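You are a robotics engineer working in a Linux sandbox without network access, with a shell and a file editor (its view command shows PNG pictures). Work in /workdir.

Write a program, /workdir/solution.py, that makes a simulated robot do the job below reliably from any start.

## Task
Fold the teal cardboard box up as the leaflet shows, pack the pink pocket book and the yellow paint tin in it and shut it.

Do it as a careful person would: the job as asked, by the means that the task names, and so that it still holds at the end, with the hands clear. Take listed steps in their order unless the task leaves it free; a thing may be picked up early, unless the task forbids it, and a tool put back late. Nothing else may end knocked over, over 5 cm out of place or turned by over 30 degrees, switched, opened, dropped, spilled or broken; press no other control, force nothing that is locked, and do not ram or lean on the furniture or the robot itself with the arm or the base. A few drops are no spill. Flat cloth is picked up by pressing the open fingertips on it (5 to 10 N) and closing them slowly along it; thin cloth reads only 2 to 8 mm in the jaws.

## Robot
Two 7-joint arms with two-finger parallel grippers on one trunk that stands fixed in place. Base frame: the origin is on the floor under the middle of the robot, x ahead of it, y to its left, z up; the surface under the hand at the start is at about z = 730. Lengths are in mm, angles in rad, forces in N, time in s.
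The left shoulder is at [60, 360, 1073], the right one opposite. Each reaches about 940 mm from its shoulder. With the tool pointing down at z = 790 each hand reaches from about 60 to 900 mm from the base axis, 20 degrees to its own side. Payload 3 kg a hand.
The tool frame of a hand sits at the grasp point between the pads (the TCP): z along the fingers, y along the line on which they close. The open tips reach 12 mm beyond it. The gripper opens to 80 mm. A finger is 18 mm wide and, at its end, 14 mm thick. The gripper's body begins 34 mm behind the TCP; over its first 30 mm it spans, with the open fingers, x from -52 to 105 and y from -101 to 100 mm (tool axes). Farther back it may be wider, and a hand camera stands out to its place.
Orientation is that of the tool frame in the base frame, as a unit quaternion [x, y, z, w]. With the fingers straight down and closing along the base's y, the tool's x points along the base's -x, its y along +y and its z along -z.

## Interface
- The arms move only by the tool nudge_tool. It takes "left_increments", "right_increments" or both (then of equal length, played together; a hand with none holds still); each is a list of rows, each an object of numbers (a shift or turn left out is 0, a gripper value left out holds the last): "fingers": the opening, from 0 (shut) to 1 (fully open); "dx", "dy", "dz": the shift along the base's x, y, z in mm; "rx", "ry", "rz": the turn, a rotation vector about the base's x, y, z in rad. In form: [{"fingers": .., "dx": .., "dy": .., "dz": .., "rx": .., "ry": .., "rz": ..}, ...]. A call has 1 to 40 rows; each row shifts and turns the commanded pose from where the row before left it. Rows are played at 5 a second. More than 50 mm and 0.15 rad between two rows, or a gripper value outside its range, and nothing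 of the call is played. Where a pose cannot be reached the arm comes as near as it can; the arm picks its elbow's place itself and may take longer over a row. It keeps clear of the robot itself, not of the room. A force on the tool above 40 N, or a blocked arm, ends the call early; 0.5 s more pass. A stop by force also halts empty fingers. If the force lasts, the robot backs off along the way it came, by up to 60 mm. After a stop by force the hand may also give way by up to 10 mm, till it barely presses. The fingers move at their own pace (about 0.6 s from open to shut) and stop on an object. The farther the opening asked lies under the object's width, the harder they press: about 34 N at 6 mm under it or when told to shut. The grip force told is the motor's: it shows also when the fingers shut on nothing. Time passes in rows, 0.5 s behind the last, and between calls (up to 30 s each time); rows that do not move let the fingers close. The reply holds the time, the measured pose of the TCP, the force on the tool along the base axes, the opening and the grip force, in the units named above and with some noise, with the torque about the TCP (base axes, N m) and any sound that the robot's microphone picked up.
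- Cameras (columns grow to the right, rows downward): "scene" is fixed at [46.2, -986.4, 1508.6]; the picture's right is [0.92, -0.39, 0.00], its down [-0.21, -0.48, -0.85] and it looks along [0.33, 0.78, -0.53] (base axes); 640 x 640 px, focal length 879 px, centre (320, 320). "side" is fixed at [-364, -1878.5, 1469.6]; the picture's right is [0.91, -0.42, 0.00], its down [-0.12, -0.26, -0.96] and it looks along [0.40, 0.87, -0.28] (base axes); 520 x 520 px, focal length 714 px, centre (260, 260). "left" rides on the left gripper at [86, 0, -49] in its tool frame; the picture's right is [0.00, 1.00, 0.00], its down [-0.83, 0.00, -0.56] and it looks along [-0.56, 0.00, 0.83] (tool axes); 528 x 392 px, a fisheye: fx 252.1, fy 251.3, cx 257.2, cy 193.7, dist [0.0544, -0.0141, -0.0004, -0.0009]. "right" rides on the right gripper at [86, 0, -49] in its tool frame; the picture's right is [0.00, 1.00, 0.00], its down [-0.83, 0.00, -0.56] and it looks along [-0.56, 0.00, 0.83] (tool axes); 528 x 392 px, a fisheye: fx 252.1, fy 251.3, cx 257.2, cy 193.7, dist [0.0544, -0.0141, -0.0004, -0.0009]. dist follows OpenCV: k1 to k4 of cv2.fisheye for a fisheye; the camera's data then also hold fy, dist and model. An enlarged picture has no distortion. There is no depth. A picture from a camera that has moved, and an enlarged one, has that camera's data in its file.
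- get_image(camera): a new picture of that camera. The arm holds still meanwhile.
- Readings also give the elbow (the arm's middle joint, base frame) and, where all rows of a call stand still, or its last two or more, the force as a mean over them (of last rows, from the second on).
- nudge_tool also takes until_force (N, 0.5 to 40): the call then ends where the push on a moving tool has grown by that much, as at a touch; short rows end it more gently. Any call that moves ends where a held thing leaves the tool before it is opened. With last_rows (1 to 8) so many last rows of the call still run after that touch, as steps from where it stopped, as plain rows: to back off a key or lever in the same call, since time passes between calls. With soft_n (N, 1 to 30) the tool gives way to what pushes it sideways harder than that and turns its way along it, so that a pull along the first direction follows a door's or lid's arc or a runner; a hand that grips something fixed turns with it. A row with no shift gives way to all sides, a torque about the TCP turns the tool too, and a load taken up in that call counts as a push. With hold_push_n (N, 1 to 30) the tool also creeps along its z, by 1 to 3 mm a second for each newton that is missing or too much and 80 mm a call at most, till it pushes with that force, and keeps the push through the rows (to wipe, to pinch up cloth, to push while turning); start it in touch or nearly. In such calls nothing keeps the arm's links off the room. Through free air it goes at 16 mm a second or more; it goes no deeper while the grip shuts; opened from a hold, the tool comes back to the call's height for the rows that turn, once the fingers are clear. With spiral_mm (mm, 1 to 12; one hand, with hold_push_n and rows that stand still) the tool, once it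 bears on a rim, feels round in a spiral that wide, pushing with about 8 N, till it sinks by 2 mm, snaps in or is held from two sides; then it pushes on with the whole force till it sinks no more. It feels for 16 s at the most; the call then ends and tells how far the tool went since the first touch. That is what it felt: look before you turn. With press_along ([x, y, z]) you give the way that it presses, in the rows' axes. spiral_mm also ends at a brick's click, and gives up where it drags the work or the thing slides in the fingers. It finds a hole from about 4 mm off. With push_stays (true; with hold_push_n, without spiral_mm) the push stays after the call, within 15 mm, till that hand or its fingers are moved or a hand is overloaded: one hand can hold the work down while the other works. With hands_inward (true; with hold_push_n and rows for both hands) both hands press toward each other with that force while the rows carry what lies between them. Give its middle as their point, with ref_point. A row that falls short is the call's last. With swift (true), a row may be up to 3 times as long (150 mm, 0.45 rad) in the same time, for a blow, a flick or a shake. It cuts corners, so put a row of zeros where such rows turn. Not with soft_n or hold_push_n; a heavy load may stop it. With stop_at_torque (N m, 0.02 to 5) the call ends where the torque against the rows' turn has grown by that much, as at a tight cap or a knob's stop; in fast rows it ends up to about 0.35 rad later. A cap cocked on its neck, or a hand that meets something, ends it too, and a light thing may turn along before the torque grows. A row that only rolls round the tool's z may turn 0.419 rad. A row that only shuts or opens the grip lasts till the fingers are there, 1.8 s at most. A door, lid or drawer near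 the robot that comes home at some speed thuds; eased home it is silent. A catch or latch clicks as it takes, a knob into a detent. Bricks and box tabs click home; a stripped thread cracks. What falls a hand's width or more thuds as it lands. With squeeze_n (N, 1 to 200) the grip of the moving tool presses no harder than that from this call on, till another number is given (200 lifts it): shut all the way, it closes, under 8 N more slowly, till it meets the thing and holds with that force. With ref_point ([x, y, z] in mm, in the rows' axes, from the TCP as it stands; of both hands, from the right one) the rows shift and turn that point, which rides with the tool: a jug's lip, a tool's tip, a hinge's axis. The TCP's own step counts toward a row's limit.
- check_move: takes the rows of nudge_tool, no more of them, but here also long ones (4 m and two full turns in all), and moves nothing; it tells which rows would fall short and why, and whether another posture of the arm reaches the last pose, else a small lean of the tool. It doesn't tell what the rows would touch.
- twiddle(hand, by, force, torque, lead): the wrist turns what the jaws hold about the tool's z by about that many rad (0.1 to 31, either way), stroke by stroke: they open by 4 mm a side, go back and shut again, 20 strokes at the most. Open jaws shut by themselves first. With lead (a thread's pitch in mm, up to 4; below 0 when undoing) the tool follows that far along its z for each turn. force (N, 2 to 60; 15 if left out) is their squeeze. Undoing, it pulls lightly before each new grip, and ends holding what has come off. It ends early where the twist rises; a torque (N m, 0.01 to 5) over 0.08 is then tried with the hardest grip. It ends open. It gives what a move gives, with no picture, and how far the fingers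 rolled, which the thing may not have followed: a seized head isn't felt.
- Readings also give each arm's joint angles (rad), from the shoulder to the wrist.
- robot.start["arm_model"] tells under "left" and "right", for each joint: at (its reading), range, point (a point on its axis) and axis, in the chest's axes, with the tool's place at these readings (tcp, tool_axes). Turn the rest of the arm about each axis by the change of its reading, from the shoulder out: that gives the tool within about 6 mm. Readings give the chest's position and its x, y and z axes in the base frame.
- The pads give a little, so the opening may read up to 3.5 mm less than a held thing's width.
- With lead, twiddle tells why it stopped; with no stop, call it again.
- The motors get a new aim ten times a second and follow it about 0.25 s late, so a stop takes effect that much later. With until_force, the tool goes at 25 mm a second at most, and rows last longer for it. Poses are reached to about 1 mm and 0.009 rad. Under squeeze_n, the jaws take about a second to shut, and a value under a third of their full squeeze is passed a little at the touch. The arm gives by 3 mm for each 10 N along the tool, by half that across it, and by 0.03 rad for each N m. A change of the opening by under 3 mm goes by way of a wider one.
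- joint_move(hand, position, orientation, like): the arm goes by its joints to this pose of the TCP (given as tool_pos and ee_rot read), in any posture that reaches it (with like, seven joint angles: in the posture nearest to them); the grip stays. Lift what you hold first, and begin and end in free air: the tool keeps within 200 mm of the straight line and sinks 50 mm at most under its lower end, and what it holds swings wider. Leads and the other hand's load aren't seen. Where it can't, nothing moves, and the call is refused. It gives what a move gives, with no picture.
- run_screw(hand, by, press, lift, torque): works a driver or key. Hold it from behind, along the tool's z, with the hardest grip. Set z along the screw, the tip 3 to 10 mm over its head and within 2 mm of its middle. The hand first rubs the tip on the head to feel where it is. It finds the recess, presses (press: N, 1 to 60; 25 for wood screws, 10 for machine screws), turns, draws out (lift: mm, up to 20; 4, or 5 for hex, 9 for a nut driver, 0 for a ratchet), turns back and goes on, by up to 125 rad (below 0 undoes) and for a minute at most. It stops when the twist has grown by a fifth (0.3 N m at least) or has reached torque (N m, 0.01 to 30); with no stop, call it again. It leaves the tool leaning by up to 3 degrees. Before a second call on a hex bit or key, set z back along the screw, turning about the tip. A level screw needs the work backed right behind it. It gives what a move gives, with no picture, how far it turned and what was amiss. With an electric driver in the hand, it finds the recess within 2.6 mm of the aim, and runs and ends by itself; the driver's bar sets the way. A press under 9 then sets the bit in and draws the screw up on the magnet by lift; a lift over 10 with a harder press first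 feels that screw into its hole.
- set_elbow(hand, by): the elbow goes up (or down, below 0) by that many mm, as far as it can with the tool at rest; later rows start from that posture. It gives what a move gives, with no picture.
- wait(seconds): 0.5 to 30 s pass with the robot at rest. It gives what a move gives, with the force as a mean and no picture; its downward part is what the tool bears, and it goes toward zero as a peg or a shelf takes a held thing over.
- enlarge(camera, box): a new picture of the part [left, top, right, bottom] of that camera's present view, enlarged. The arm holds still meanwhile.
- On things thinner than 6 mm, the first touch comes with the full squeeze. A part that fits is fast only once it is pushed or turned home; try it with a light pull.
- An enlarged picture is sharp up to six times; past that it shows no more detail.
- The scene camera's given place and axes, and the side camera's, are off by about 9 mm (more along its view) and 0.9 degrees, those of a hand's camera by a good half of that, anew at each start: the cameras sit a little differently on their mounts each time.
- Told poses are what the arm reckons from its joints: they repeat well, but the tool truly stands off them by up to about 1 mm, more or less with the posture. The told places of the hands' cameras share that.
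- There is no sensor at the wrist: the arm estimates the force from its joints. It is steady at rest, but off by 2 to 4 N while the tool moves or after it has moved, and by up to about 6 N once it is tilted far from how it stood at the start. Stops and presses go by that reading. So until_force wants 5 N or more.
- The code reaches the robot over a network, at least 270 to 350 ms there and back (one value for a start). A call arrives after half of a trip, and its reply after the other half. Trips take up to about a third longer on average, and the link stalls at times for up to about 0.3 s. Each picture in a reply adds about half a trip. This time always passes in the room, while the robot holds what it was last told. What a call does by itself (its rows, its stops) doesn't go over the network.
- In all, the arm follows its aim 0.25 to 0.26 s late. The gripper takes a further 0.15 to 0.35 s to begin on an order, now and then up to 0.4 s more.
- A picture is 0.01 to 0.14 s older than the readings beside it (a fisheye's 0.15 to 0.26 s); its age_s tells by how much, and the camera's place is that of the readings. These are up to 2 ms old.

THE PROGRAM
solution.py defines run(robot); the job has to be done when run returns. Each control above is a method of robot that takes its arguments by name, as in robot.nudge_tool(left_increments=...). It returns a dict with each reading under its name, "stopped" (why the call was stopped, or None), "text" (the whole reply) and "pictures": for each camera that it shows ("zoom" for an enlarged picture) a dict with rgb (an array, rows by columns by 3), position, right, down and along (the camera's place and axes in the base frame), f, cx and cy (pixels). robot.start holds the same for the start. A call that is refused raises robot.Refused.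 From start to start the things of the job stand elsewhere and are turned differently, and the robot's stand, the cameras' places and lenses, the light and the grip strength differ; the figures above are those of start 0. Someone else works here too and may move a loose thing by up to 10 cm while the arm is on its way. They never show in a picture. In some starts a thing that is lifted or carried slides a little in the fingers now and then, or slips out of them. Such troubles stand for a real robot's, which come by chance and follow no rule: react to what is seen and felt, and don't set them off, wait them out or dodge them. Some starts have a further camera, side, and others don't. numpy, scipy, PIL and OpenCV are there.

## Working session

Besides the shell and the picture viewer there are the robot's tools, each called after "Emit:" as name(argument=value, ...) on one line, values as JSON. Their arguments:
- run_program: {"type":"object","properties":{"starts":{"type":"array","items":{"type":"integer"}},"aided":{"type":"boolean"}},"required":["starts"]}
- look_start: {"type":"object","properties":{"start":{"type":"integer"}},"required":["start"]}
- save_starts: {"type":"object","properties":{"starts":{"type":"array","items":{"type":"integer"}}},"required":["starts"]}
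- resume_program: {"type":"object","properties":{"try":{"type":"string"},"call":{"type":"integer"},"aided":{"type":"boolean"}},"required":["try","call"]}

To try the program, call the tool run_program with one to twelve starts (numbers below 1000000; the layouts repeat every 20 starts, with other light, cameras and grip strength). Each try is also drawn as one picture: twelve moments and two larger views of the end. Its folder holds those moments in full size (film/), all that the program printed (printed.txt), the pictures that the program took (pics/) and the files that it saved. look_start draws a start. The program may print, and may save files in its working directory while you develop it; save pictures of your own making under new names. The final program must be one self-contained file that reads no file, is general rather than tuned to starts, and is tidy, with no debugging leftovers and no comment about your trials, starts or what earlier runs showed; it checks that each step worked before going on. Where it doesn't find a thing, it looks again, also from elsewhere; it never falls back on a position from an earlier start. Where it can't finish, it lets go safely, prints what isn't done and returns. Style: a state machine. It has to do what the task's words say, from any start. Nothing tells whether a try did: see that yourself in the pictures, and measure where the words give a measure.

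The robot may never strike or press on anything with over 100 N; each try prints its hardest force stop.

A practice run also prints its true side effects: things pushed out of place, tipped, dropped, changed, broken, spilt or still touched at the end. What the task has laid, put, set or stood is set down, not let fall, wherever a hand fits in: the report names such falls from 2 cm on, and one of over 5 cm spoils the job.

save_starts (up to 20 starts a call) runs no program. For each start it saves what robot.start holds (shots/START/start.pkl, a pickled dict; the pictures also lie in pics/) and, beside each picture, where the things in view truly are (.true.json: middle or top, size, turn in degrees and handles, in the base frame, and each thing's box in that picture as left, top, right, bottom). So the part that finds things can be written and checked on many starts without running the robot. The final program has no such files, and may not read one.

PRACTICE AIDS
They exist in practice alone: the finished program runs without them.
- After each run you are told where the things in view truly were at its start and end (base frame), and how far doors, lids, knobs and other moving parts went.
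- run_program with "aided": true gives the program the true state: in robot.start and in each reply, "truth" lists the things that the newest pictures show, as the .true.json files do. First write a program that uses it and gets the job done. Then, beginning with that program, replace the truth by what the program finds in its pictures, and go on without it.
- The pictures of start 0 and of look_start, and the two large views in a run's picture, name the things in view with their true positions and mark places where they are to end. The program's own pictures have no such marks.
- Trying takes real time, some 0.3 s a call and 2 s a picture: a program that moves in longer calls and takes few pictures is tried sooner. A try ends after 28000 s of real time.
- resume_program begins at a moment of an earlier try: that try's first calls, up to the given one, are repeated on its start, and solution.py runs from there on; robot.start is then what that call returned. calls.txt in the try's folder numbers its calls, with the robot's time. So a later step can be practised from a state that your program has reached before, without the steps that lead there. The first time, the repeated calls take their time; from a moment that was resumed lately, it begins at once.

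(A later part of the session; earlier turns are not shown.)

```bash
cd /workdir && cat p/c_view.py p/d_room.py
```

```text
# ---------------------------------------------------------------- pictures

class View:
    """A picture of a hand camera, with the hand's pose and the correction of the camera's mount."""

    def __init__(self, arm, picture, hand, mount):
        self.arm, self.picture, self.hand = arm, picture, hand
        self.rgb = cv2.GaussianBlur(picture['rgb'].astype(np.float32), (0, 0), 0.6)
        red, green, blue = np.moveaxis(self.rgb, -1, 0)
        self.cyan = (green + blue) / 2 - 0.76 * red
        self.teal = ((np.minimum(green, blue) > 1.4 * red + 4)
                     & (blue > 0.7 * green) & (green > 0.7 * blue))
        self.remount(mount)

    def remount(self, mount):
        told = np.stack([self.picture[key] for key in ('right', 'down', 'along')], 1)
        self.eye = self.picture['position'] + told @ mount[:3]
        self.axes = told @ cv2.Rodrigues(np.radians(mount[3:]))[0]

    def project(self, points):
        local = (points - self.eye) @ self.axes
        radius = np.hypot(local[..., 0], local[..., 1]) + 1e-9
        angle = np.minimum(np.arctan2(radius, local[..., 2]), 1.5)
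        bent = angle * np.polyval([*self.picture['dist'][::-1], 1], angle ** 2)
        centre = vec(self.picture['cx'], self.picture['cy']) - 0.5
        focal = vec(self.picture['f'], self.picture['fy'])
        return local[..., :2] * (bent / radius)[..., None] * focal + centre

    def sees(self, points, margin=4):
        """Which points lie in the picture and are not behind the camera's own hand."""
        rays = points - self.eye
        pixels = self.project(points)
        seen = np.all((pixels > 4) & (pixels < vec(*self.teal.shape[::-1]) - 5), -1)
        seen &= rays @ self.axes[:, 2] > cos(59) * np.linalg.norm(rays, axis=-1)
        eye, rays = (self.eye - self.hand.place) @ self.hand.axes, rays @ self.hand.axes
        for plane in (10, -10):
            reach = (plane - eye[0]) / np.minimum(rays[..., 0], -1e-6)
            across = np.abs(eye[1] + reach * rays[..., 1]) - self.hand.width / 2
            along = eye[2] + reach * rays[..., 2]
            finger = (along < 13 + margin) & (across > -margin) & (across < 20 + margin - along / 3)
            seen &= ~(finger | (along < -28))
        return seen

    def sample(self, image, pixels):
        return map_coordinates(image.astype(np.float32), [pixels[..., 1], pixels[..., 0]],
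                               order=1, mode='nearest')

    def colours(self, points):
        pixels = self.project(points)
        return np.stack([self.sample(self.rgb[..., i], pixels) for i in range(3)])


class Outline:
    """Points on the rims of the box's teal faces in one view, and the edges found near them."""

    def __init__(self, view, box, reach):
        self.view = view
        frames = box.frames()
        owner, flat, outward = [], [], []
        for index, (name, panel) in enumerate(PANELS.items()):
            axes, shift = frames[name]
            for face in (-1, 1):
                owner += [index] * len(panel.rim)
                flat.append(panel.rim + face * CARD / 2 * Z)
                outward.append(np.cross(panel.rim_normals, Z) @ axes.T)
        self.owner, self.flat = np.array(owner), np.concatenate(flat)
        points = self.points(frames)
        rays = points - view.eye
        aside = np.cross(rays, np.concatenate(outward))
        aside *= 0.5 / np.linalg.norm(aside, axis=1, keepdims=True)
        depths, teals = zip(*(box.cast(view.eye, rays + way * aside) for way in (1, -1)))
        aside *= np.where(teals[0], -1, 1)[:, None]
        keep = (teals[0] != teals[1]) & (np.minimum(*depths) > 0.97) & view.sees(points)
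        pixels = view.project(points)
        normals = view.project(points + aside) - pixels
        scale = np.linalg.norm(normals, axis=1, keepdims=True) + 1e-9
        keep &= ~box.cast(view.eye, rays + aside / scale * 1.8)[1]
        keep &= box.cast(view.eye, rays - aside / scale * 2.5)[1]
        self.expected = self.owner[keep]
        self.normals = (normals / scale)[keep]
        self.targets, found = self.search(pixels[keep], self.normals, reach)
        self.owner, self.flat = self.owner[keep][found], self.flat[keep][found]
        self.normals, self.targets = self.normals[found], self.targets[found]

    def search(self, pixels, normals, reach):
        """Where along each normal the teal falls off most sharply, and whether it does at all."""
        steps = np.arange(-reach - 2, reach + 2.1, 0.5)
        cyan = self.view.sample(self.view.cyan, pixels[:, None] + steps[:, None] * normals[:, None])
        teal = self.view.sample(self.view.teal, pixels[:, None] + steps[:, None] * normals[:, None])
        fall = cyan[:, 2:-4] - cyan[:, 4:-2]
        before, middle, after = fall[:, :-2], fall[:, 1:-1], fall[:, 2:]
        share = 1 - np.maximum(np.minimum(cyan[:, 6:-2], cyan[:, 8:]), 0) / np.maximum(cyan[:, :-8], 1)
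        edge = (middle >= before) & (middle > after) & (teal[:, :-8] > 0.5) & (share > 0.4)
        best = np.argmax(edge * (share + 1 - 0.4 * np.abs(steps[4:-4]) / reach), 1)
        at = np.arange(len(pixels)), best
        peak = 0.25 * (after[at] - before[at]) / (2 * middle[at] - before[at] - after[at] + 1e-9)
        return pixels + (steps[4:-4][best] + peak)[:, None] * normals, edge[at]

    def points(self, frames):
        axes, shifts = (np.array([frames[name][i] for name in PANELS]) for i in (0, 1))
        return np.einsum('nij,nj->ni', axes[self.owner], self.flat) + shifts[self.owner]

    def errors(self, frames):
        return np.sum((self.view.project(self.points(frames)) - self.targets) * self.normals, 1)


MOUNT_DOUBT = vec(6, 6, 6, 0.5, 0.5, 0.5)
POSE_DOUBT = {'x': 20, 'y': 20, 'yaw': 10}


def fit_box(views, box, doubt, mounts=None, reaches=(12, 7, 4, 2)):
    """Fit the entries of the box named in doubt, and the cameras' mounts if they are given.

    Gives the box and the share of its expected outline that the pictures bear out.
    """
    names, arms = list(doubt), list(mounts or ())
    prior = np.r_[[box[name] for name in names], np.zeros(len(MOUNT_DOUBT) * len(arms))]
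    spread = np.r_[list(doubt.values()), np.tile(MOUNT_DOUBT, len(arms))]
    values = np.concatenate([prior[:len(names)]] + [mounts[arm] for arm in arms])

    def adopt(values):
        if arms:
            mounts.update(zip(arms, values[len(names):].reshape(len(arms), -1)))
            for view in views:
                view.remount(mounts[view.arm])
        return box.changed(zip(names, values))

    def misfit(values, outlines, scale):
        frames = adopt(values).frames()
        errors = np.concatenate([outline.errors(frames) for outline in outlines]) / scale
        return np.r_[np.sign(errors) * np.sqrt(np.log1p(errors ** 2)) * scale, (values - prior) / spread]

    for reach in reaches:
        outlines = [Outline(view, adopt(values), reach) for view in views]
        values = least_squares(misfit, values, x_scale=spread, args=(outlines, reach / 4),
                               max_nfev=12, xtol=1e-6, ftol=1e-4).x
    box = adopt(values)
    agreed = sum(np.sum(np.abs(outline.errors(box.frames())) < 1.2) for outline in outlines)
    return box, agreed / max(30, sum(len(outline.expected) for outline in outlines))


def stray_card(view, box, table):
    """The area of the table around the box that looks teal although the box should not cover it."""
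    points = box.to_base(lattice(np.arange(-170, 171, 5), np.arange(-230, 361, 5)).reshape(-1, 3))
    teal = view.sample(cv2.erode(view.teal.astype(np.uint8), np.ones((7, 7), np.uint8)), view.project(points))
    points = points[view.sees(points) & (teal > 0.5) & (points[:, 0] < table.far)]
    return 25 * np.isinf(box.cast(view.eye, points - view.eye)[0]).sum()


def likeliest(views, boxes):
    """The box whose outline the pictures bear out best."""
    def support(box):
        outlines = [Outline(view, box, 3) for view in views]
        return sum(len(outline.owner) - 0.5 * len(outline.expected) for outline in outlines)
    return max(boxes, key=support)


# ---------------------------------------------------------------- things on the table

CELL = 3
Table = namedtuple('Table', 'near far right left leaflet')
Item = namedtuple('Item', 'name length width height colour')
Spot = namedtuple('Spot', 'place yaw whole')


def pink(red, green, blue):
    return (green < 0.75 * red - 3) & (blue > 1.02 * green)


def yellow(red, green, blue):
    return (blue < 0.52 * green - 3) & (green > 0.78 * red) & (green < 1.1 * red)


BOOK = Item('pocket book', 110, 54, 21, pink)
TIN = Item('paint tin', 100, 48, 19, yellow)


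def lattice(xs, ys, z=0):
    return np.stack(np.meshgrid(xs, ys, [z], indexing='ij'), -1)[:, :, 0]


GRID = lattice(np.arange(120, 1020, CELL), np.arange(-420, 660, CELL), TABLE_Z)


def largest_patch(mask, operation, size):
    mask = cv2.morphologyEx(mask.astype(np.uint8), operation, np.ones((size, size), np.uint8))
    _, labels = cv2.connectedComponents(mask)
    return labels == 1 + np.argmax(np.bincount(labels.ravel(), minlength=2)[1:])


def search_box(views, box, yaws):
    """Rough pose of the box, by matching its footprint to a map of the table; or None."""
    points = GRID + CARD * Z
    votes = sum(view.sees(points) * (2 * view.sample(view.teal, view.project(points)) - 1)
                for view in views)
    half = 320 // CELL
    votes = np.pad(np.clip(votes, -1, 1), half).astype(np.float32)
    best, found = 0.6, None
    for yaw in yaws:
        frames = box.changed({'x': 0, 'y': 0, 'yaw': yaw}).frames()
        shape = np.zeros((2 * half + 1, 2 * half + 1), np.float32)
        for name, panel in PANELS.items():
            corners = (panel.corners @ frames[name][0].T + frames[name][1])[:, 1::-1] / CELL + half
            cv2.fillConvexPoly(shape, np.round(corners).astype(np.int32), 1)
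        _, score, _, (column, row) = cv2.minMaxLoc(cv2.matchTemplate(votes, shape, cv2.TM_CCORR))
        if score / shape.sum() > best:
            best = score / shape.sum()
            found = box.changed({'x': GRID[row, column, 0], 'y': GRID[row, column, 1], 'yaw': yaw})
    return found


def span(share, places):
    """The ends of the stretch over which most of the map shows the table."""
    total = np.cumsum(share - 0.75)
    last = np.argmax(total - np.minimum.accumulate(total))
    return places[np.argmin(total[:last + 1])] + CELL, places[last]


def survey_table(views):
    """The edges of the table's free part, and points along the foot of the leaflet that stands on it; or None."""
    bare, covered, paper = np.zeros((3, *GRID.shape[:2]), bool)
    for view in views:
        red, green, blue = (cv2.GaussianBlur(part, (0, 0), 1) + 1 for part in view.colours(GRID))
        tint, seen = np.log(np.stack([green / red, blue / green], -1)), view.sees(GRID)
        wood = seen & np.all(np.abs(tint - (-0.07, -0.35)) < (0.13, 0.17), -1)
        if wood.any():
            tint -= np.median(tint[wood], 0)
            bare |= seen & np.all(np.abs(tint) < (0.05, 0.12), -1)
            covered |= seen & (np.all(tint > (0.25, 0.15), -1) | pink(red, green, blue) | yellow(red, green, blue))
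            paper |= seen & np.all(np.abs(tint - (0.12, 0.32)) < (0.12, 0.16), -1)
    xs, ys = GRID[:, 0, 0], GRID[0, :, 1]
    top = largest_patch(bare | covered, cv2.MORPH_CLOSE, 5)
    near, _ = span(top[:, np.abs(ys - 100) < 350].mean(1), xs)
    right, left = span(top[np.abs(xs - near - 150) <= 150].mean(0), ys)
    if left - right < 600:
        return None
    paper &= ~bare & (xs[:, None] > near + 250) & (ys > right) & (ys < left - 60)
    paper = largest_patch(paper, cv2.MORPH_OPEN, 3)
    columns = np.flatnonzero(paper.any(0))
    foot = GRID[paper.argmax(0)[columns], columns]
    far = foot[:, 0].min(initial=np.inf)
    return Table(near, far, right, left, foot[foot[:, 0] < far + 110])


def locate(view, item, table, level=0):
    """Where the item lies on a surface at that height, and whether all its top shows; or None."""
    def patch(points, gap):
        mask = item.colour(*view.colours(points)) & view.sees(points, margin=0)
        mask &= (points[..., 0] > table.near - 30) & (points[..., 1] > table.right + 10)
        return points[largest_patch(mask, cv2.MORPH_CLOSE, gap)]

    rough = patch(GRID + (level + item.height) * Z, 5)
    if len(rough) * CELL ** 2 < 0.15 * item.length * item.width:
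        return None
    fine = patch(rough.mean(0) + lattice(np.arange(-90, 90), np.arange(-90, 90)), 15)
    middle, size, yaw = cv2.minAreaRect(fine[:, :2].astype(np.float32))
    if size[0] < size[1]:
        size, yaw = size[::-1], yaw + 90
    place, axes = vec(*middle, TABLE_Z + level), turn(Z, yaw)[:, :2]
    true_size = vec(item.length, item.width)
    excess, eye = size - true_size, (view.eye - place) @ axes
    flanks = np.sign(eye) * (np.abs(eye) > true_size / 2) * np.maximum(excess, 0)
    return Spot(place - axes @ flanks / 2, yaw, bool(np.all((excess > -7) & (excess < 16))))


def footprint(item, spot, margin=0):
    """Points that cover the item where it lies."""
    length, width = item.length / 2 + margin, item.width / 2 + margin
    points = lattice(np.linspace(-length, length, 9), np.linspace(-width, width, 5))
    return spot.place + points.reshape(-1, 3) @ turn(Z, spot.yaw).T
```

```bash
cd /workdir && cat p/e_arms.py
```

```text
# ---------------------------------------------------------------- the arms

TIP = 12.2          # from the TCP to the end of a finger
FINGER = 13.5       # thickness of a fingertip
AJAR = 6            # opening of a hand that pushes
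FAST = 40           # mm in a row, through free air
SPLAY = 38          # how far the wrists swing outward, to let the hands come close
ELBOW_ROOM = {LEFT: 390, RIGHT: 450}    # from the robot's middle
USUAL_POSTURE = vec(0.3, 0.3, 0.3, 2.2, 0, 0.7, -0.8)
MIDDLE = vec(0, 0, TIP)
NOSE = vec(-9, 0, TIP)
ROOM = Box({'x': 0, 'y': 0, 'yaw': 0})

Pose = namedtuple('Pose', 'place axes width step', defaults=(None, FAST))


class Trouble(Exception):
    """A step did not go as planned."""


def aim(camera, lean_x=0, lean_y=0):
    """Axes of a hand that points down, its camera on that bearing, its body leaning toward +x and +y."""
    x = vec(cos(camera), sin(camera), 0)
    y = np.cross(x, Z)
    lean = vec(lean_x, lean_y, 0)
    return turn(np.cross(Z, y), lean @ y) @ turn(np.cross(Z, x), lean @ x) @ np.stack([x, y, -Z], 1)


def abreast(hand, lean=12, lean_x=0):
    """Axes of a hand that turns its flat side to the other hand and leans away from it."""
    return aim(90 * hand, lean_x, lean * hand)


class Tip:
    """A hand's attitude and opening, with the point of its fingertips that meets the work."""

    def __init__(self, axes, width, point=None):
        lowest = vec(-8.3 * np.clip(20 * axes[2, 0], -1, 1), 0, TIP)
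        self.axes, self.width, self.point = axes, width, lowest if point is None else point

    def flank(self, toward, thickness=FINGER):
        """The same hand, touching with the outside of the finger that lies that way."""
        aside = np.sign(self.axes[:, 1] @ toward) * (self.width / 2 + thickness)
        return Tip(self.axes, self.width, self.point + aside * Y)

    def at(self, place, step=FAST, width=None):
        width = self.width if width is None else width
        return Pose(vec(*place) - self.axes @ self.point, self.axes, width, step)

    def land(self, place, depth):
        """A way down onto a surface that slows as it nears and ends pressing that deep."""
        stages = (30, FAST), (7, 12), (1, 3), (-depth, 1.5)
        return [self.at(vec(*place) + height * Z, step) for height, step in stages]


def interpolate(start, goals):
    """One pose for each row of the way through the goals."""
    poses = []
    for goal in goals:
        shift, twist = goal.place - start.place, Rotation.from_matrix(goal.axes @ start.axes.T).as_rotvec()
        count = max(1, int(np.ceil(max(np.linalg.norm(shift) / goal.step, np.linalg.norm(twist) / 0.13))))
        poses += [Pose(start.place + share * shift, cv2.Rodrigues(share * twist)[0] @ start.axes, goal.width)
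                  for share in np.arange(1, count + 1) / count]
        start = goal
    return poses


def skeleton(model, angles):
    """Points on an arm's joints, and the pose of its tool, in the chest's frame."""
    axes, shift, points = np.eye(3), 0, []
    for point, axis, change in zip(model['point'], model['axis'], angles - model['at']):
        points.append(axes @ point + shift)
        axes = axes @ turn(axis, np.degrees(change))
        shift = points[-1] - axes @ point
    return points, Pose(axes @ model['tcp'] + shift, axes @ np.transpose(model['tool_axes']))


def posture(model, pose, splay):
    """Joint angles for a pose in the chest's frame, with the wrist swung outward by about that angle."""
    outward, (low, high) = np.sign(model['point'][0][1]), np.transpose(model['range'])

    def misfit(angles):
        points, tool = skeleton(model, angles)
        wrist = tool.axes[:, :2] @ ((points[5] - tool.place) @ tool.axes[:, :2])
        return np.r_[tool.place - pose.place, 200 * (tool.axes - pose.axes).ravel(),
                     0.1 * (wrist[:2] - np.linalg.norm(wrist) * vec(-cos(splay), outward * sin(splay))),
                     0.3 * max(0, outward * points[3][1] - ELBOW_ROOM[outward]), 0.7 * (angles - USUAL_POSTURE),
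                     100 * np.maximum(0, 0.12 - np.minimum(angles - low, high - angles))]

    return least_squares(misfit, USUAL_POSTURE).x


class Arms:
    """Moves the hands through poses given in a frame, which is a box or the ROOM."""

    def __init__(self, robot):
        self.robot, self.readings, self.frame = robot, dict(robot.start), ROOM
        self.models = robot.start['arm_model']
        self.mounts = {arm: np.zeros(6) for arm in ('left', 'right')}
        self.aims = {arm: self.reading(arm) for arm in self.mounts}
        self.clicks = 0

    def call(self, control, **arguments):
        reply = getattr(self.robot, control)(**arguments)
        self.readings.update(reply)
        self.clicks += reply['text'].count('click')
        return reply

    def arm(self, hand):
        return 'left' if hand * self.frame.mirror == LEFT else 'right'

    def reading(self, arm):
        axes = Rotation.from_quat(self.readings[arm + '_ee_rot']).as_matrix()
        return Pose(vec(*self.readings[arm + '_tool_pos']), axes, self.readings[arm + '_width'])

    def to_base(self, pose):
        axes = self.frame.axes @ pose.axes * (1, self.frame.mirror, 1)
        return pose._replace(place=self.frame.to_base(pose.place), axes=axes)

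    def from_base(self, pose):
        axes = self.frame.axes.T @ pose.axes * (1, self.frame.mirror, 1)
        return pose._replace(place=self.frame.from_base(pose.place), axes=axes)

    def aimed(self, hand):
        return self.from_base(self.aims[self.arm(hand)])

    def measured(self, hand):
        return self.from_base(self.reading(self.arm(hand)))

    def touch(self, hand, tip):
        pose = self.measured(hand)
        return pose.place + pose.axes @ tip.point

    def force(self, hand):
        return vec(*self.readings[self.arm(hand) + '_force']) @ self.frame.axes

    def shifted(self, hand, shift, step=FAST, width=None):
        pose = self.aimed(hand)
        return Pose(pose.place + shift, pose.axes, pose.width if width is None else width, step)

    def rise(self, hand, height, width=None):
        """A way straight up off the work, slow at first, to that height or more."""
        lift = max(12, height - self.aimed(hand).place[2])
        return [self.shifted(hand, 12 * Z, 4, width), self.shifted(hand, lift * Z, 25, width)]

    def rows(self, arm, poses):
        rows = []
        for pose in poses:
            last, self.aims[arm] = self.aims[arm], pose
            twist = Rotation.from_matrix(pose.axes @ last.axes.T).as_rotvec()
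            values = map(float, [*(pose.place - last.place), *twist, np.clip(pose.width / 80, 0, 1)])
            rows.append(dict(zip(('dx', 'dy', 'dz', 'rx', 'ry', 'rz', 'fingers'), values)))
        return rows

    def go(self, ways, patience=4, **options):
        """Move each hand through its poses, taking the way up again after a passing stop.

        Gives True if the way ended early at a touch that until_force asked for.
        """
        paths = {self.arm(hand): interpolate(self.aims[self.arm(hand)], map(self.to_base, way))
                 for hand, way in ways.items()}
        stuck_with = np.inf
        while any(paths.values()):
            left = max(map(len, paths.values()))
            paths = {arm: path + path[-1:] * (left - len(path)) for arm, path in paths.items()}
            rows = {arm + '_increments': self.rows(arm, path[:40]) for arm, path in paths.items()}
            reply = self.call('nudge_tool', **rows, **options)
            halt = re.search(r'stopped in row (\d+)|\(row (\d+):.*short by', reply['text'])
            if not (halt or reply['stopped']):
                paths = {arm: path[40:] for arm, path in paths.items()}
                continue
            played = min(int(halt[1] or halt[2]) if halt else 40, left) - 1
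            paths = {arm: paths[arm][played:] if arm in paths else [pose] for arm, pose in self.aims.items()}
            self.aims = {arm: self.reading(arm)._replace(width=path[0].width) for arm, path in paths.items()}
            if 'until_force' in options:
                return True
            brushed = 'left the tool' in reply['text']
            if patience <= 0 or not brushed and left - played >= stuck_with:
                raise Trouble(reply['stopped'] or 'a pose is out of reach')
            patience, stuck_with = patience - (0.5 if brushed else 1), left - played
            returns = {arm: interpolate(self.aims[arm], [path[0]._replace(step=5)]) for arm, path in paths.items()}
            count = max(map(len, returns.values()))
            paths = {arm: (returns[arm] + path[:1] * count)[:count] + path[1:] for arm, path in paths.items()}
        return False

    def splay(self, hand, angle):
        """Swing the wrist outward by that angle, if it is far from it. The hand must be well clear of things."""
        arm = self.arm(hand)
        pose = self.aims[arm]
        like = posture(self.models[arm], pose._replace(place=pose.place - self.readings['chest position']), angle)
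        if np.abs(like - self.readings[arm + '_joint angles']).max() > 0.15:
            with suppress(self.robot.Refused):
                reply = self.call('joint_move', hand=arm, position=pose.place.tolist(), like=like.tolist(),
                                  orientation=Rotation.from_matrix(pose.axes).as_quat().tolist())
                if reply['stopped']:
                    self.aims = {arm: self.reading(arm)._replace(width=old.width) for arm, old in self.aims.items()}
                    raise Trouble(reply['stopped'])

    def wait(self, seconds):
        self.call('wait', seconds=seconds)

    def view(self, hand):
        arm = self.arm(hand)
        picture = self.call('get_image', camera=arm)['pictures'][arm]
        return View(arm, picture, self.reading(arm), self.mounts[arm])

    def views(self):
        return [self.view(FRONT), self.view(BACK)]
```

```bash
cd /workdir && cat p/f_fold.py
```

```text
# ---------------------------------------------------------------- folding

SIDE_X, WALL_Y, WALL_TOP = 81.5, 76.7, 51
SPRING_BACK = 0.62      # share of a crease's turn that stays

Lift = namedtuple('Lift', 'hand hinge length axes holder hold_at')
LIFTS = {
    ('side', NEAR): Lift(FRONT, (-SIDE_X, -28), 48, abreast(FRONT, 12, 5), Tip(abreast(BACK), 36), (46, 28)),
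    ('side', FAR): Lift(BACK, (SIDE_X, 28), 48, abreast(BACK, 12, -5), Tip(abreast(FRONT), 36), (-46, -28)),
    'front': Lift(FRONT, (-42, -WALL_Y), 103.4, aim(180, -6, 4), Tip(aim(0, 6), 78), (14, 75)),
    ('wing', NEAR): Lift(BACK, (-77.5, 236), 39.5, abreast(BACK, 14, 5), Tip(abreast(FRONT, 12), 20), (55, 140)),
    ('wing', FAR): Lift(FRONT, (77.5, 182), 39.5, abreast(FRONT, 10, -6), Tip(abreast(BACK, 14), 40), (-10, 255)),
    'flap': Lift(BACK, (30, 267.6), 40, aim(180, 6, -4), Tip(abreast(FRONT, 12), 40), (-10, 138)),
}


class Crease:
    """A panel that turns up from the table, and the hand that works it with the outside of a finger."""

    def __init__(self, arms, panel):
        self.arms, self.lift = arms, LIFTS[panel]
        self.hand, self.length = self.lift.hand, self.lift.length
        self.hinge, self.outward = vec(*self.lift.hinge, 0), -PANELS[panel].normals[0]
        self.tip = Tip(self.lift.axes, AJAR).flank(-self.outward)

    def at(self, out, up, step=FAST):
        return self.tip.at(self.hinge + out * self.outward + up * Z, step)

    def behind(self, angle, preload=0, step=FAST):
        """The finger holding the panel at that angle: against its rim, or on its face once past upright."""
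        reach, overlap = (self.length - preload, 9) if angle < 87 else (self.length - 9, 0)
        up = reach * sin(angle) + CARD / 2 * (1 - cos(angle)) - overlap
        return self.at(reach * cos(angle) + CARD / 2 * sin(angle), max(2.5, up), step)

    def hover(self):
        return {self.hand: self.at(self.length + 5, 62), -self.hand: self.lift.holder.at((*self.lift.hold_at, 70))}

    def hold(self):
        """Press the card down, drawing toward the working hand and against the arm's creep from its shoulder."""
        tip, place = self.lift.holder, vec(*self.lift.hold_at, CARD)
        pressed = place + vec(-3.3, -2.3 * self.hand, -12) + 2 * self.outward
        self.arms.go({-self.hand: tip.land(place, 2) + [tip.at(pressed, 1.5)]})

    def pick(self, top=50, preloads=(5, 5)):
        """Raise the flat panel by pressing on its cut edge and drawing the finger up along its arc."""
        arms, hand, length = self.arms, self.hand, self.length
        arms.go({hand: self.tip.land(self.hinge + (length + 5) * self.outward, 2)})
        self.hinge[2] = arms.touch(hand, self.tip)[2]
        climb = max(0, 0.3 * (arms.frame.axes @ self.outward)[0])
        arms.go({hand: [self.at(length + 5, -0.2), self.at(length, -0.2, 2),
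                        self.at(length - preloads[0], -0.2 - climb * preloads[0], 1.5)]})
        rim = (arms.touch(hand, self.tip) - self.hinge) @ self.outward
        self.hinge += (rim + 1 - length) * self.outward

        def arc(angle, preload):
            reach = length - preload
            return self.at(reach * cos(angle) + CARD / 2 * sin(angle) - 1,
                           reach * sin(angle) + CARD / 2 * (1 - cos(angle)) - climb * preload * cos(angle))

        arms.go({hand: [arc(angle, np.interp(angle, (2, top), preloads)) for angle in np.linspace(2, top, 13)]})
        lifted = (arms.measured(hand).place - arms.aimed(hand).place) @ self.outward > 1.3
        arms.go({hand: [arc(top * share, preloads[0] / 2) for share in (0.85, 0.7, 0.55)]
                 + [self.at(length + out, length * 0.35) for out in (1, 4)]})
        return lifted

    def fold(self, start, top, dwell):
        """Push the raised panel over to the top angle, let the crease set, and ease off."""
        start = max(14, start - 6)
        self.arms.go({self.hand: [self.behind(start, -7), self.behind(start, 0, 3)]
                      + [self.behind(angle, np.interp(angle, (30, 75), (4, 0))) for angle in np.arange(start, top, 7)]
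                      + [self.behind(top)]})
        if dwell:
            self.arms.wait(dwell)
        free = 0.42 * top - 8
        self.arms.go({self.hand: [self.behind(angle) for angle in np.linspace(top - 10, free, 8)]
                      + [self.at(self.length * cos(free) + 3, self.length + 14)]})


def wall_grip(hand, side, height, width, step=FAST):
    tip = Tip(abreast(hand, 12, 3 * side), width)
    return tip.at((side * (SIDE_X + 0.05 * height), 46 * hand, height), step)


def grip_wall(arms, hand, side):
    arms.go({hand: [wall_grip(hand, side, 16, 32, 15)] + [wall_grip(hand, side, 16, 0)] * 4})
    if not 0.5 < arms.measured(hand).width < 6:
        raise Trouble('the side wall is not between the fingers')


def ear_finger(side, end, angle, height=30, gap=0, step=FAST):
    along, across = vec(-side * sin(angle), end * cos(angle), 0), vec(side * cos(angle), end * sin(angle), 0)
    gap += CARD / 2 + 17 * abs(cos(angle)) + 9 * abs(sin(angle))
    return Tip(abreast(end, 8), AJAR, MIDDLE).at(vec(83 * side, 73 * end, height) + 40 * along + gap * across, step)


def fold_ear(arms, side, end, top):
    def sweep(first, last, count):
        return [ear_finger(side, end, angle) for angle in np.linspace(first, last, count)]

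    arms.go({end: [ear_finger(side, end, -15, 30, 8, 12)] + sweep(-10, 90, 9) + sweep(100, top, 7)
             + sweep(top, top, 14) + sweep(top - 15, 70, 6) + [ear_finger(side, end, 70, 62)]})


def pad(y, z, width, roll=0, lean=-6, step=FAST):
    """The hand astride the front wall, placed by the pad of the finger that ends up inside the box."""
    return Tip(aim(180, lean, roll), width).flank(Y, 0).at((LIFTS['front'].hinge[0], y, z), step)


def inner_wall(curl, reach):
    """The y and z of a point on the front wall's inner part, when the wall stands and is curled by that angle."""
    parts = (6.7, curl / 2), (reach, curl), (CARD / 2, curl - 90)
    return vec(-WALL_Y, WALL_TOP - CARD / 2) + sum(length * vec(sin(angle), cos(angle)) for length, angle in parts)


def curl_front(arms, crease, start):
    """Stand the front wall up, and lead its inner part over the ears."""
    def rising(angle, preload, step=FAST):
        reach = crease.length - preload
        y = crease.hinge[1] - reach * cos(angle) - CARD / 2 * sin(angle)
        return pad(y - 14, max(3, reach * sin(angle) - 11), 52, step=step)

    start = np.clip(start - 4, 10, 60)
    arms.go({FRONT: [rising(start, -10)] * 4 + [rising(start, 0, 4)]
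             + [rising(angle, np.interp(angle, (10, 60), (1, 4))) for angle in np.arange(start + 4, 91, 5)]})
    arms.go({FRONT: [pad(*(inner_wall(curl, 40) - (14, 0)), 52) for curl in range(20, 91, 10)]
             + [pad(*inner_wall(curl, 34), width, step=4)
                for curl, width in ((105, 54), (120, 48), (135, 38), (150, 28))]})


def recurl_front(arms, start):
    """Stand up a front wall that is curled by that angle, and draw the rim of its inner part down."""
    rims = [inner_wall(curl, 49) for curl in np.linspace(start, 145, 14)]
    overlap = max(14, rims[0][1] - 38)
    height = max(8, rims[0][1] - overlap)
    arms.go({FRONT: [pad(-52, 75, 80), pad(-52, 12, 80, step=12), pad(1.5, height, 80, step=4)]})
    way = [pad(y - 0.8, max(7, z - overlap), y + 76.5, 4) for y, z in rims]
    arms.go({FRONT: [way[0]._replace(step=2)] * 3 + way})


def pinch_front(arms):
    """Close the front wall's two parts on the ears, and stroke them down till the tabs click."""
    arms.go({BACK: arms.rise(BACK, 75) + [arms.shifted(BACK, (120, 30, 70))]})
    arms.go({FRONT: [pad(-50, min(16, arms.aimed(FRONT).place[2] - TIP), 34, 4, 0, 3), pad(-53, 7, 32, 8, 0, 3)]})
    for width, roll, height in (27, 8, 8), (23, 6.5, 9), (19, 5, 11), (15, 3, 13), (11, 1, 15):
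        arms.go({FRONT: [pad(-78 + width - 18 * sin(roll), height, width, roll, 0)] * 2})
    high, low, clicks = pad(-68.3, 15, 9.7, 0, 0, 3), pad(-68.3, 4, 9.7, 0, 0, 1), arms.clicks
    for squeeze in 8, 12, 16:
        if arms.clicks == clicks:
            arms.go({FRONT: [arms.shifted(FRONT, 0, width=12)] * 3 + [high._replace(width=12)]
                     + [high._replace(width=0)] * 4 + [low._replace(width=0)]}, squeeze_n=squeeze)
    arms.go({FRONT: [arms.shifted(FRONT, 2 * Z, width=width) for width in (12, 16, 24, 40, 60, 60)]}, squeeze_n=200)


def latch_front(arms):
    """Press the doubled wall down till its tabs click into the floor."""
    tip = Tip(aim(180), 0)
    arms.go({FRONT: [tip.at((0, -73, 75))] + tip.land((0, -73, WALL_TOP), 0) + [tip.at((0, -73, 43), 1)] * 3})


def wing_grip(angle, width, height=31, step=FAST):
    """The hand at the near wing, when the lid and the back wall have risen by that angle."""
    place = -76, WALL_Y + 153 * cos(angle) - height * sin(angle), \
        CARD / 2 + (153 + angle / 30) * sin(angle) + height * cos(angle)
    return Tip(aim(90, 3, -0.55 * angle), width, 3 * Z).at(place, step)


def lift_lid(arms):
    """Pull the flat lid up by its near wing, so that it stays off the table."""
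    arms.go({BACK: [wing_grip(0, 26, step=15)] + [wing_grip(0, 0)] * 5}, squeeze_n=15)
    arms.go({BACK: [wing_grip(angle, 0) for angle in [*np.linspace(3, 62, 16), *np.linspace(56, 32, 5)]]
             + [wing_grip(32, 26)] * 4 + [wing_grip(32, 26, 79, 15)]})


def lid_finger(slope, reach, depth=0, step=FAST, lean=10, width=50, x=0):
    """The fingers on the outside of the lid, that far from its hinge, when the back wall stands."""
    place = x, WALL_Y - reach * cos(slope) + CARD / 2 * sin(slope), \
        WALL_TOP - CARD / 2 + reach * sin(slope) + CARD / 2 * cos(slope) - depth
    return Tip(abreast(BACK, lean), width, NOSE).at(place, step)


def swing_lid(arms):
    """Push the raised lid from behind till the back wall stands and the lid slopes over the box."""
    tip = Tip(abreast(BACK, 3), 30, NOSE)

    def rising(angle, gap=0, step=FAST):
        return tip.at((18, WALL_Y + (192.4 + gap) * cos(angle), 191 * sin(angle) - 12.5), step)

    arms.go({BACK: [tip.at((18, 290, 150)), rising(14, 12), rising(14, 0, 5)]
             + [rising(angle) for angle in np.linspace(17, 90, 20)]
             + [lid_finger(slope, np.interp(slope, (42, 66), (80, 134)), lean=14, width=30, x=18)
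                for slope in np.linspace(86, 42, 14)]
             + [lid_finger(38, 45, 1, 8)]}, squeeze_n=200)


def tuck_flap(arms):
    """Lower the lid with one hand while the other bends the flap in past the front wall."""
    def nose(y, z, step=FAST):
        return Tip(abreast(FRONT, 10), 44, NOSE).at((0, y, z), step)

    arms.go({FRONT: [arms.shifted(FRONT, 12 * Z, 4), arms.shifted(FRONT, (0, -50, 14), 30)]})
    arms.go({BACK: [lid_finger(slope, 45, 1.5, 2) for slope in (32, 26, 21)], FRONT: [nose(-115, 64)]})
    arms.go({FRONT: [nose(-95, 64)] + [nose(y, z, 3) for y, z in ((-86, 63), (-78, 59), (-70, 56.5), (-64, 56))]})
    arms.go({BACK: [lid_finger(14, 45, 3, 1.5), lid_finger(10, 45, 3.5, 1.5)]})
    arms.go({FRONT: [nose(-72, 56, 3), nose(-90, 60, 20)]})
    arms.go({BACK: [lid_finger(5, 45, 4, 1.5), lid_finger(0, 45, 4, 1.5)]})
    arms.go({FRONT: [nose(-80, 75), nose(-48, 70), nose(-48, 50, 3)]})
    arms.wait(15)
    arms.go({BACK: [arms.shifted(BACK, 12 * Z, 2), arms.shifted(BACK, (0, 50, 60))]})
    arms.go({FRONT: [arms.shifted(FRONT, 24 * Z, 2)]})
```

```bash
cd /workdir && cat p/g_pack.py; sed -n 1,260p p/h_job.py
```

```text
# ---------------------------------------------------------------- moving things about

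GRIP_HEIGHT = 8         # of the fingertips over an item's underside
CARRY_HEIGHT = 62       # of an item's underside, over the walls
HAND_REACH = 115        # from the TCP to the ends of the gripper's body
SHOULDER = vec(60, 360)
CLING = 0.94            # share of the fingertips' way that the card follows
SHARES = {BOOK: (-63, 1), TIN: (-63, 73)}   # the stretch of the box, along y, that each item may take
SLOTS = {BOOK: -31, TIN: 42}                # where it is meant to lie
LANDINGS = {BOOK: -12, TIN: 42}             # where it is set down, with room for the fingers
SIDEWAYS = aim(270)
WORK_AREAS = (((-180, -140), (180, 275)), ((-90, -220), (90, 317)),
              ((-80, -295), (5, 0)), ((-5, 0), (65, 370)))


def leeway(table, side):
    """The range of x in which the box leaves room for a finger at its edge on that side."""
    return table.near + 138 if side == NEAR else -np.inf, table.far - 213 if side == FAR else np.inf


def work_pose(box, table, side=0, aside=None):
    """The box as it is to lie: square to the robot, with room on that side, and that far toward the FRONT hand."""
    least, most = leeway(table, NEAR)[0], leeway(table, FAR)[1]
    x = min(np.clip(470, least + 12, least + 30), max(most - 12, (least + most) / 2))
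    x = np.clip(x, *(vec(*leeway(table, side)) + (5, -5)))
    y = -box.mirror * aside if aside else -box.mirror * np.interp(x, (390, 470), (15, 35)) - 12
    return box.changed({'x': x, 'y': y, 'yaw': box['yaw'] - wrap(box['yaw'], 180)})


def distance(box, other):
    return np.linalg.norm(box.corners() - other.corners(), axis=1).max()


def dragging(pose, shift, angle=0):
    """The way of a hand that moves with a thing, which shifts and turns about the frame's origin."""
    count = 1 + int(np.hypot(np.linalg.norm(shift) / 2.2, angle / 0.8))
    return [Pose(share * shift + turn(Z, share * angle) @ pose.place, turn(Z, share * angle) @ pose.axes, pose.width)
            for share in [*np.linspace(0, 1, count + 1), 1]]


def in_the_way(item, spot, box):
    points = box.from_base(footprint(item, spot))[:, :2]
    return any(np.all((points > low) & (points < high), 1).any() for low, high in WORK_AREAS)


def in_box(spot, box):
    return np.all(np.abs(box.from_base(spot.place)[:2]) < 65)


def askew(spot, box):
    return abs(wrap(spot.yaw - box['yaw'], 180)) > 4


def berth(box, y):
    return Spot(box.to_base(vec(0, y, CARD)), box['yaw'], True)


def in_slot(item, spot, box):
    """Whether the item lies in its part of the box, clear of where the wings and the flap go."""
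    x, y, _ = box.from_base(footprint(item, spot)).T
    least, most = SHARES[item]
    return np.abs(x).max() < 69 and least < y.min() and y.max() < most


def gap(points, others):
    return cdist(points[:, :2], others[:, :2]).min(initial=np.inf)


def reach(place):
    """How far a place lies from under the left shoulder."""
    return np.linalg.norm(place[:2] - SHOULDER)


def graspable(item, spot, box, table, neighbour, spare=0):
    """Whether the hand has room to take the item; neighbour covers the other item."""
    across = turn(Z, spot.yaw)[:, 1]
    fingers = spot.place + np.outer((item.width / 2 + vec(8, 22, 8, 22)) * (1, 1, -1, -1), across)
    above = spot.place + 1000 * Z
    return (spot.place[1] < table.left - HAND_REACH - spare and reach(spot.place) > 305 + spare
            and gap(spot.place[None], table.leaflet) > 80 + spare
            and gap(fingers, neighbour) > 13 + spare
            and box.cast(above, (fingers - above) / 1000)[0].min() > 993)


def free_spot(item, spot, box, table, neighbour):
    """The nearest place on the table to which the item can slide, to lie handy and out of the way."""
    shifts = lattice(np.arange(-200, 201, 10), np.arange(-200, 201, 10)).reshape(-1, 3)
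    covered = footprint(item, spot)
    room = min(10, gap(covered, neighbour))
    for shift in sorted(shifts, key=np.linalg.norm):
        goal = spot._replace(place=spot.place + shift)
        if (goal.place[0] > table.near + 70 and graspable(item, goal, box, table, neighbour, 12)
                and not in_the_way(item._replace(length=item.length + 20, width=item.width + 20), goal, box)
                and all(gap(covered + share * shift, neighbour) >= room for share in np.linspace(0.2, 1, 5))):
            return goal
    raise Trouble(f'there is no free place for the {item.name}')


def bearing(place, yaw):
    """The bearing of the left hand's camera along that line which its wrist can take there."""
    least = 100 + np.degrees(np.arctan2(*(place[:2] - SHOULDER)[::-1]))
    return least + (yaw - least) % 180


def holds(arms, hand, item):
    return not arms.aimed(hand).width and abs(arms.measured(hand).width - item.width + 1) < 6


def set_down(arms, hand, item, tip, place):
    """Lower the held item till it stands on something, and let go of it."""
    place = vec(*place) + GRIP_HEIGHT * Z
    arms.go({hand: [tip.at(place + 12 * Z, 5), tip.at(place - 4 * Z, 2)]}, until_force=7)
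    if holds(arms, hand, item) and arms.touch(hand, tip)[2] > place[2] + 13:
        raise Trouble(f'the {item.name} met something on its way down')
    arms.go({hand: [arms.shifted(hand, 0, width=item.width + 6)] * 4 + arms.rise(hand, 80, item.width + 6)})


# ---------------------------------------------------------------- the job

class State(Enum):
    SURVEY = 'find the box'
    INSPECT = 'see how far the box is folded'
    PLACE = 'lay the box square'
    SIDE = 'fold a side wall up'
    EAR = 'fold an ear in'
    ROLL = 'fold the front wall over the ears'
    LATCH = 'press the tabs of the front wall home'
    WING = 'fold a wing of the lid up'
    FLAP = 'fold the flap of the lid up'
    FIND = 'pack'
    SLIDE = 'slide'
    CARRY = 'carry'
    SHUT = 'shut the lid'
    DONE = 'done'


Step = namedtuple('Step', 'state subject', defaults=((),))
ATTEMPTS = {State.SURVEY: 8, State.INSPECT: 60, State.FIND: 25, State.SLIDE: 12, State.CARRY: 8, State.PLACE: 8}
ASIDE = {State.WING: 154, State.FLAP: 154, State.FIND: 54, State.SHUT: 54}
FRONT_WALL, LID = ('front', 'top', 'inner'), ('back', 'lid')
ROLLED = {'front': 89.5, 'top': 88, 'inner': 91, ('side', NEAR): 89, ('side', FAR): 89,
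          ('ear', NEAR, FRONT): 89.5, ('ear', FAR, FRONT): 89.5}
UNROLLED = [dict(zip(FRONT_WALL, (angle, curl, curl))) for angle in range(0, 61, 4) for curl in (0, 20, 40, 55)
            if angle > 36 or not curl]


def describe(step):
    return ' the '.join([step.state.value] + [part.name for part in step.subject if isinstance(part, Item)])


class Job:
    """The state machine. Each state does one step and names the next; INSPECT and FIND check the work."""

    def __init__(self, robot):
        self.arms = Arms(robot)
        self.box = self.table = None
        self.outcomes = [{}]        # how the last step may have left the folds, the hoped-for way first
        self.tops = {}              # how far each panel was last pushed over
        self.spots, self.packed = {}, set()
        self.attempts = Counter()

    def run(self, step=Step(State.SURVEY)):
        while step.state is not State.DONE:
            self.attempts[step] += 1
            if self.attempts[step] > ATTEMPTS.get(step.state, 5):
                return self.give_up(step)
            try:
                step = getattr(self, step.state.name.lower())(*step.subject) or Step(State.INSPECT)
            except (Trouble, self.arms.robot.Refused) as trouble:
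                print(f'Could not {describe(step)}: {trouble}. Looking again.')
                step = Step(State.INSPECT if self.box and step.state is not State.INSPECT else State.SURVEY)
        print('The box is folded, packed and shut.')

    def give_up(self, step):
        with suppress(Trouble, self.arms.robot.Refused):
            self.let_go(120)
        steps = [step] + ([rest for rest, done in self.checklist() if not done] if self.box else [])
        print('Not done:', '; '.join(dict.fromkeys(map(describe, steps))) + '.')

    # ---- looking and deciding

    def let_go(self, height=80):
        """Open hands that pinch, and lift both off the work."""
        arms = self.arms
        widths = {hand: arms.aimed(hand).width or min(80, arms.measured(hand).width + 22) for hand in (FRONT, BACK)}
        arms.go({hand: [arms.shifted(hand, 0, width=width)] * 4
                 for hand, width in widths.items() if not arms.aimed(hand).width})
        arms.go({hand: arms.rise(hand, height) for hand in widths if arms.aimed(hand).place[2] < height - 8})

    def stand(self, poses):
        """Bring the hands through free air to these poses, turning each wrist the way its range allows."""
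        self.let_go()
        ways = {}
        for hand, pose in poses.items():
            start = self.arms.aimed(hand)
            first, last = (wrap(hand * np.degrees(np.arctan2(axes[1, 0], axes[0, 0])) - 140) + 140
                           for axes in (start.axes, pose.axes))
            between = pose._replace(place=(start.place + pose.place) / 2, axes=aim(hand * (first + last) / 2))
            ways[hand] = [between, pose] if abs(last - first) > 150 else [pose]
        self.arms.go(ways)

    def headroom(self):
        """How high the box may stand."""
        if self.box and any('back' in outcome for outcome in self.outcomes):
            return 175
        return self.box.corners()[:, 2].max(initial=TABLE_Z + WALL_TOP) - TABLE_Z if self.box else WALL_TOP

    def overlook(self, box):
        """Pictures of the box from above its two ends."""
        self.arms.frame = ROOM
        place = vec(max(box['x'], 490), 150, max(170, self.headroom() + 35))
        poses = {hand: Pose(place * (1, hand, 1), abreast(hand, 0), 80) for hand in (RIGHT, LEFT)}
        if self.arms.aimed(RIGHT).place[2] > self.arms.aimed(LEFT).place[2] + 150:
            self.stand({LEFT: poses[LEFT]})
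        self.stand(poses)
        return self.arms.views()

    def survey(self):
        arms = self.arms
        arms.frame = ROOM
        x = 330 + 90 * ((self.attempts[Step(State.SURVEY)] - 1) % 2)
        self.stand({hand: Pose(vec(x, 190 * hand, 350), aim(180, 12), 80) for hand in (RIGHT, LEFT)})
        views = arms.views()
        if self.box:
            yaws = self.box['yaw'] + np.arange(-60, 61, 3)
            found = [search_box(views, self.box.changed(outcome), yaws) for outcome in (self.outcomes[0], {})]
        else:
            found = [search_box(views, ROOM, range(-180, 180, 3))]
            self.table = survey_table(views)
        if not (any(found) and self.table):
            raise Trouble('it is not in view')
        box = max((fit_box(views, box, POSE_DOUBT) for box in found if box), key=lambda fit: fit[1])[0]
        self.box = box if self.box else self.calibrate(box, views)
        for item in (BOOK, TIN):
            spots = [spot for view in views if (spot := locate(view, item, self.table))]
            self.spots[item] = max(spots, key=lambda spot: spot.whole, default=None)

    def calibrate(self, box, views):
        """Find how the cameras sit on the hands, from pictures of the flat blank taken far and near."""
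        arms = self.arms
        views += self.overlook(box)
        arms.frame = box.changed({'yaw': box['yaw'] - wrap(box['yaw'], 180)})
        x = min(0, self.table.far - 120 - box['x'])
        arms.go({hand: [Pose(vec(x - 10 + 30 * hand, 90 * hand, 110), abreast(hand), 80)] for hand in (FRONT, BACK)})
        views += arms.views()
        mounts = dict(arms.mounts)
        box, share = fit_box(views, box, POSE_DOUBT, mounts, (16, 12, 7, 4, 2))
        if share < 0.7:
            raise Trouble('the pictures of it do not agree')
        arms.mounts, self.table = mounts, survey_table(views[:4]) or self.table
        return box

    def inspect(self):
        views = self.overlook(self.box)
        moved = {name for outcome in self.outcomes for name in outcome}

        def fit(box, reaches):
            loose = [name for name in PANELS if not (box['front'] > 80 and name in ROLLED)]
            doubt = {name: 10 if name in moved else 2 for name in loose if name in moved or box[name]}
            return fit_box(views, box, {**POSE_DOUBT, **doubt}, reaches=reaches)

        box = fit(self.box.changed(self.outcomes[0]), (18, 10, 5))[0]
        box, share = fit(likeliest(views, [box] + [box.changed(outcome) for outcome in self.outcomes]), (6, 3, 2))
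        if share < 0.3 or not self.covers(views, box):
            raise Trouble('it is not where it was')
        self.box = self.arms.frame = box
        self.outcomes = [{}]
        if box['back'] < 15:
            self.packed = {item for item in self.packed
                           if any((spot := locate(view, item, self.table)) and in_box(spot, box) for view in views)}
        return self.next_step()

    def folds(self):
        """The folding steps in their order, each with whether the box shows it done."""
        box = self.box
        rolled = box['front'] > 80
        yield Step(State.SIDE, (NEAR,)), rolled or box['side', NEAR] > 30
        yield Step(State.SIDE, (FAR,)), rolled or box['side', FAR] > 65
        for side in (NEAR, FAR):
            begun = any(box['ear', side, end] > 30 for side in (NEAR, FAR) for end in (FRONT, BACK))
            yield Step(State.SIDE, (side,)), rolled or box['side', side] > (76 if begun else 82)
        for side, end in (FAR, FRONT), (FAR, BACK), (NEAR, BACK), (NEAR, FRONT):
            yield Step(State.EAR, (side, end)), (rolled and end == FRONT) or box['ear', side, end] > 78
        yield Step(State.ROLL), rolled
        yield Step(State.LATCH), rolled and (self.arms.clicks > 1 or self.attempts[Step(State.LATCH)] > 1)
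        for side in (NEAR, FAR):
            yield Step(State.WING, (side,)), box['back'] > 15 or box['wing', side] > 90.5
        yield Step(State.FLAP), box['back'] > 15 or box['flap'] > 70

    def folded(self):
        return all(done for _, done in self.folds())

    def checklist(self):
        box = self.box
        if not self.folded():
            for item, spot in self.spots.items():
                yield Step(State.FIND, (item,)), not (spot and in_the_way(item, spot, work_pose(box, self.table)))
        yield from self.folds()
        for item in (BOOK, TIN):
            yield Step(State.FIND, (item,)), item in self.packed
        yield Step(State.SHUT), box['back'] > 80 and box['back'] + box['lid'] > 173

    def next_step(self):
        """The first step that is not done, or the laying of the box for it."""
        box, step = self.box, next((step for step, done in self.checklist() if not done), Step(State.DONE))
        if step.state is State.FIND and not self.folded() or box['back'] > 15:
            return step
        lifts = step.state in (State.SIDE, State.WING) and box[(step.state.name.lower(), *step.subject)] < 15
        side, aside = step.subject[0] if lifts else 0, ASIDE.get(step.state)
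        least, most = leeway(self.table, side)
        handy = least < box['x'] < most and distance(box, work_pose(box, self.table, side, aside)) < 25
        return step if handy else Step(State.PLACE, (side, aside))

    def approach(self, poses, left=SPLAY, right=SPLAY):
        """Bring the hands over the box, splayed that far, and make sure that it has not been moved meanwhile."""
        for hand in poses:
            self.arms.splay(hand, left if self.arms.arm(hand) == 'left' else right)
        self.stand(poses)
        self.confirm()

    def covers(self, views, box):
        """Whether the box accounts for the card that the pictures show."""
        return all(stray_card(view, box, self.table) < 800 for view in views)

    def confirm(self):
        views = self.arms.views()
        box, share = fit_box(views, self.box, POSE_DOUBT, reaches=(8, 4))
        if share < 0.2 or distance(box, self.box) > 5 or not self.covers(views, box):
            raise Trouble('the box has moved')

    def expect(self, names, hoped, others):
        self.outcomes = [dict(zip(names, np.atleast_1d(angles))) for angles in [hoped, *others]]

    def top(self, panel, usual, rest):
        """How far to push a panel over for it to rest at that angle; farther if it fell short before."""
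        short = rest - self.box[panel]
        again = panel in self.tops and short < 20
        self.tops[panel] = min(self.tops[panel] + short / SPRING_BACK, usual + 8) if again else usual
        self.expect([panel], rest, range(0, 106, 6))
        return self.tops[panel]

    # ---- folding

    def place(self, side, aside):
        arms, box, goal = self.arms, self.box, work_pose(self.box, self.table, side, aside)
        first = 45 if box['front'] > 15 else -30
        tips = {FRONT: (Tip(aim(180), AJAR), first), BACK: (Tip(abreast(BACK, 8), AJAR), first + 200)}
        self.approach({hand: tip.at((0, y, 80)) for hand, (tip, y) in tips.items()}, 30, 34)
        arms.go({hand: tip.land((0, y, CARD), 4) for hand, (tip, y) in tips.items()})
        shift, angle = box.from_base(goal.origin), box.mirror * (goal['yaw'] - box['yaw'])
        arms.go({hand: dragging(arms.aimed(hand), shift / CLING, angle / CLING) for hand in tips})
        self.box = goal

    def crease(self, panel, *splays, **manner):
        """Hold the box down, and raise the panel if it lies flat. Gives its crease and its angle."""
        crease = Crease(self.arms, panel)
        self.approach(crease.hover(), *splays)
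        crease.hold()
        if self.box[panel] > 15:
            return crease, self.box[panel]
        self.expect([panel], 0, range(6, 50, 6))
        if not crease.pick(**manner) and panel != 'front':
            raise Trouble('the finger slid off its edge')
        return crease, 24

    def side(self, side):
        panel = 'side', side
        if self.box[panel] > 15 and self.box['side', -side] > 65:
            crease = Crease(self.arms, panel)
            self.approach({**crease.hover(), -crease.hand: wall_grip(-crease.hand, -side, 62, 32)})
            grip_wall(self.arms, -crease.hand, -side)
            self.arms.go({-crease.hand: [self.arms.shifted(-crease.hand, -4 * Z, 2)]})
            crease.fold(self.box[panel], self.top(panel, 153, 86), 10)
        else:
            crease, start = self.crease(panel)
```

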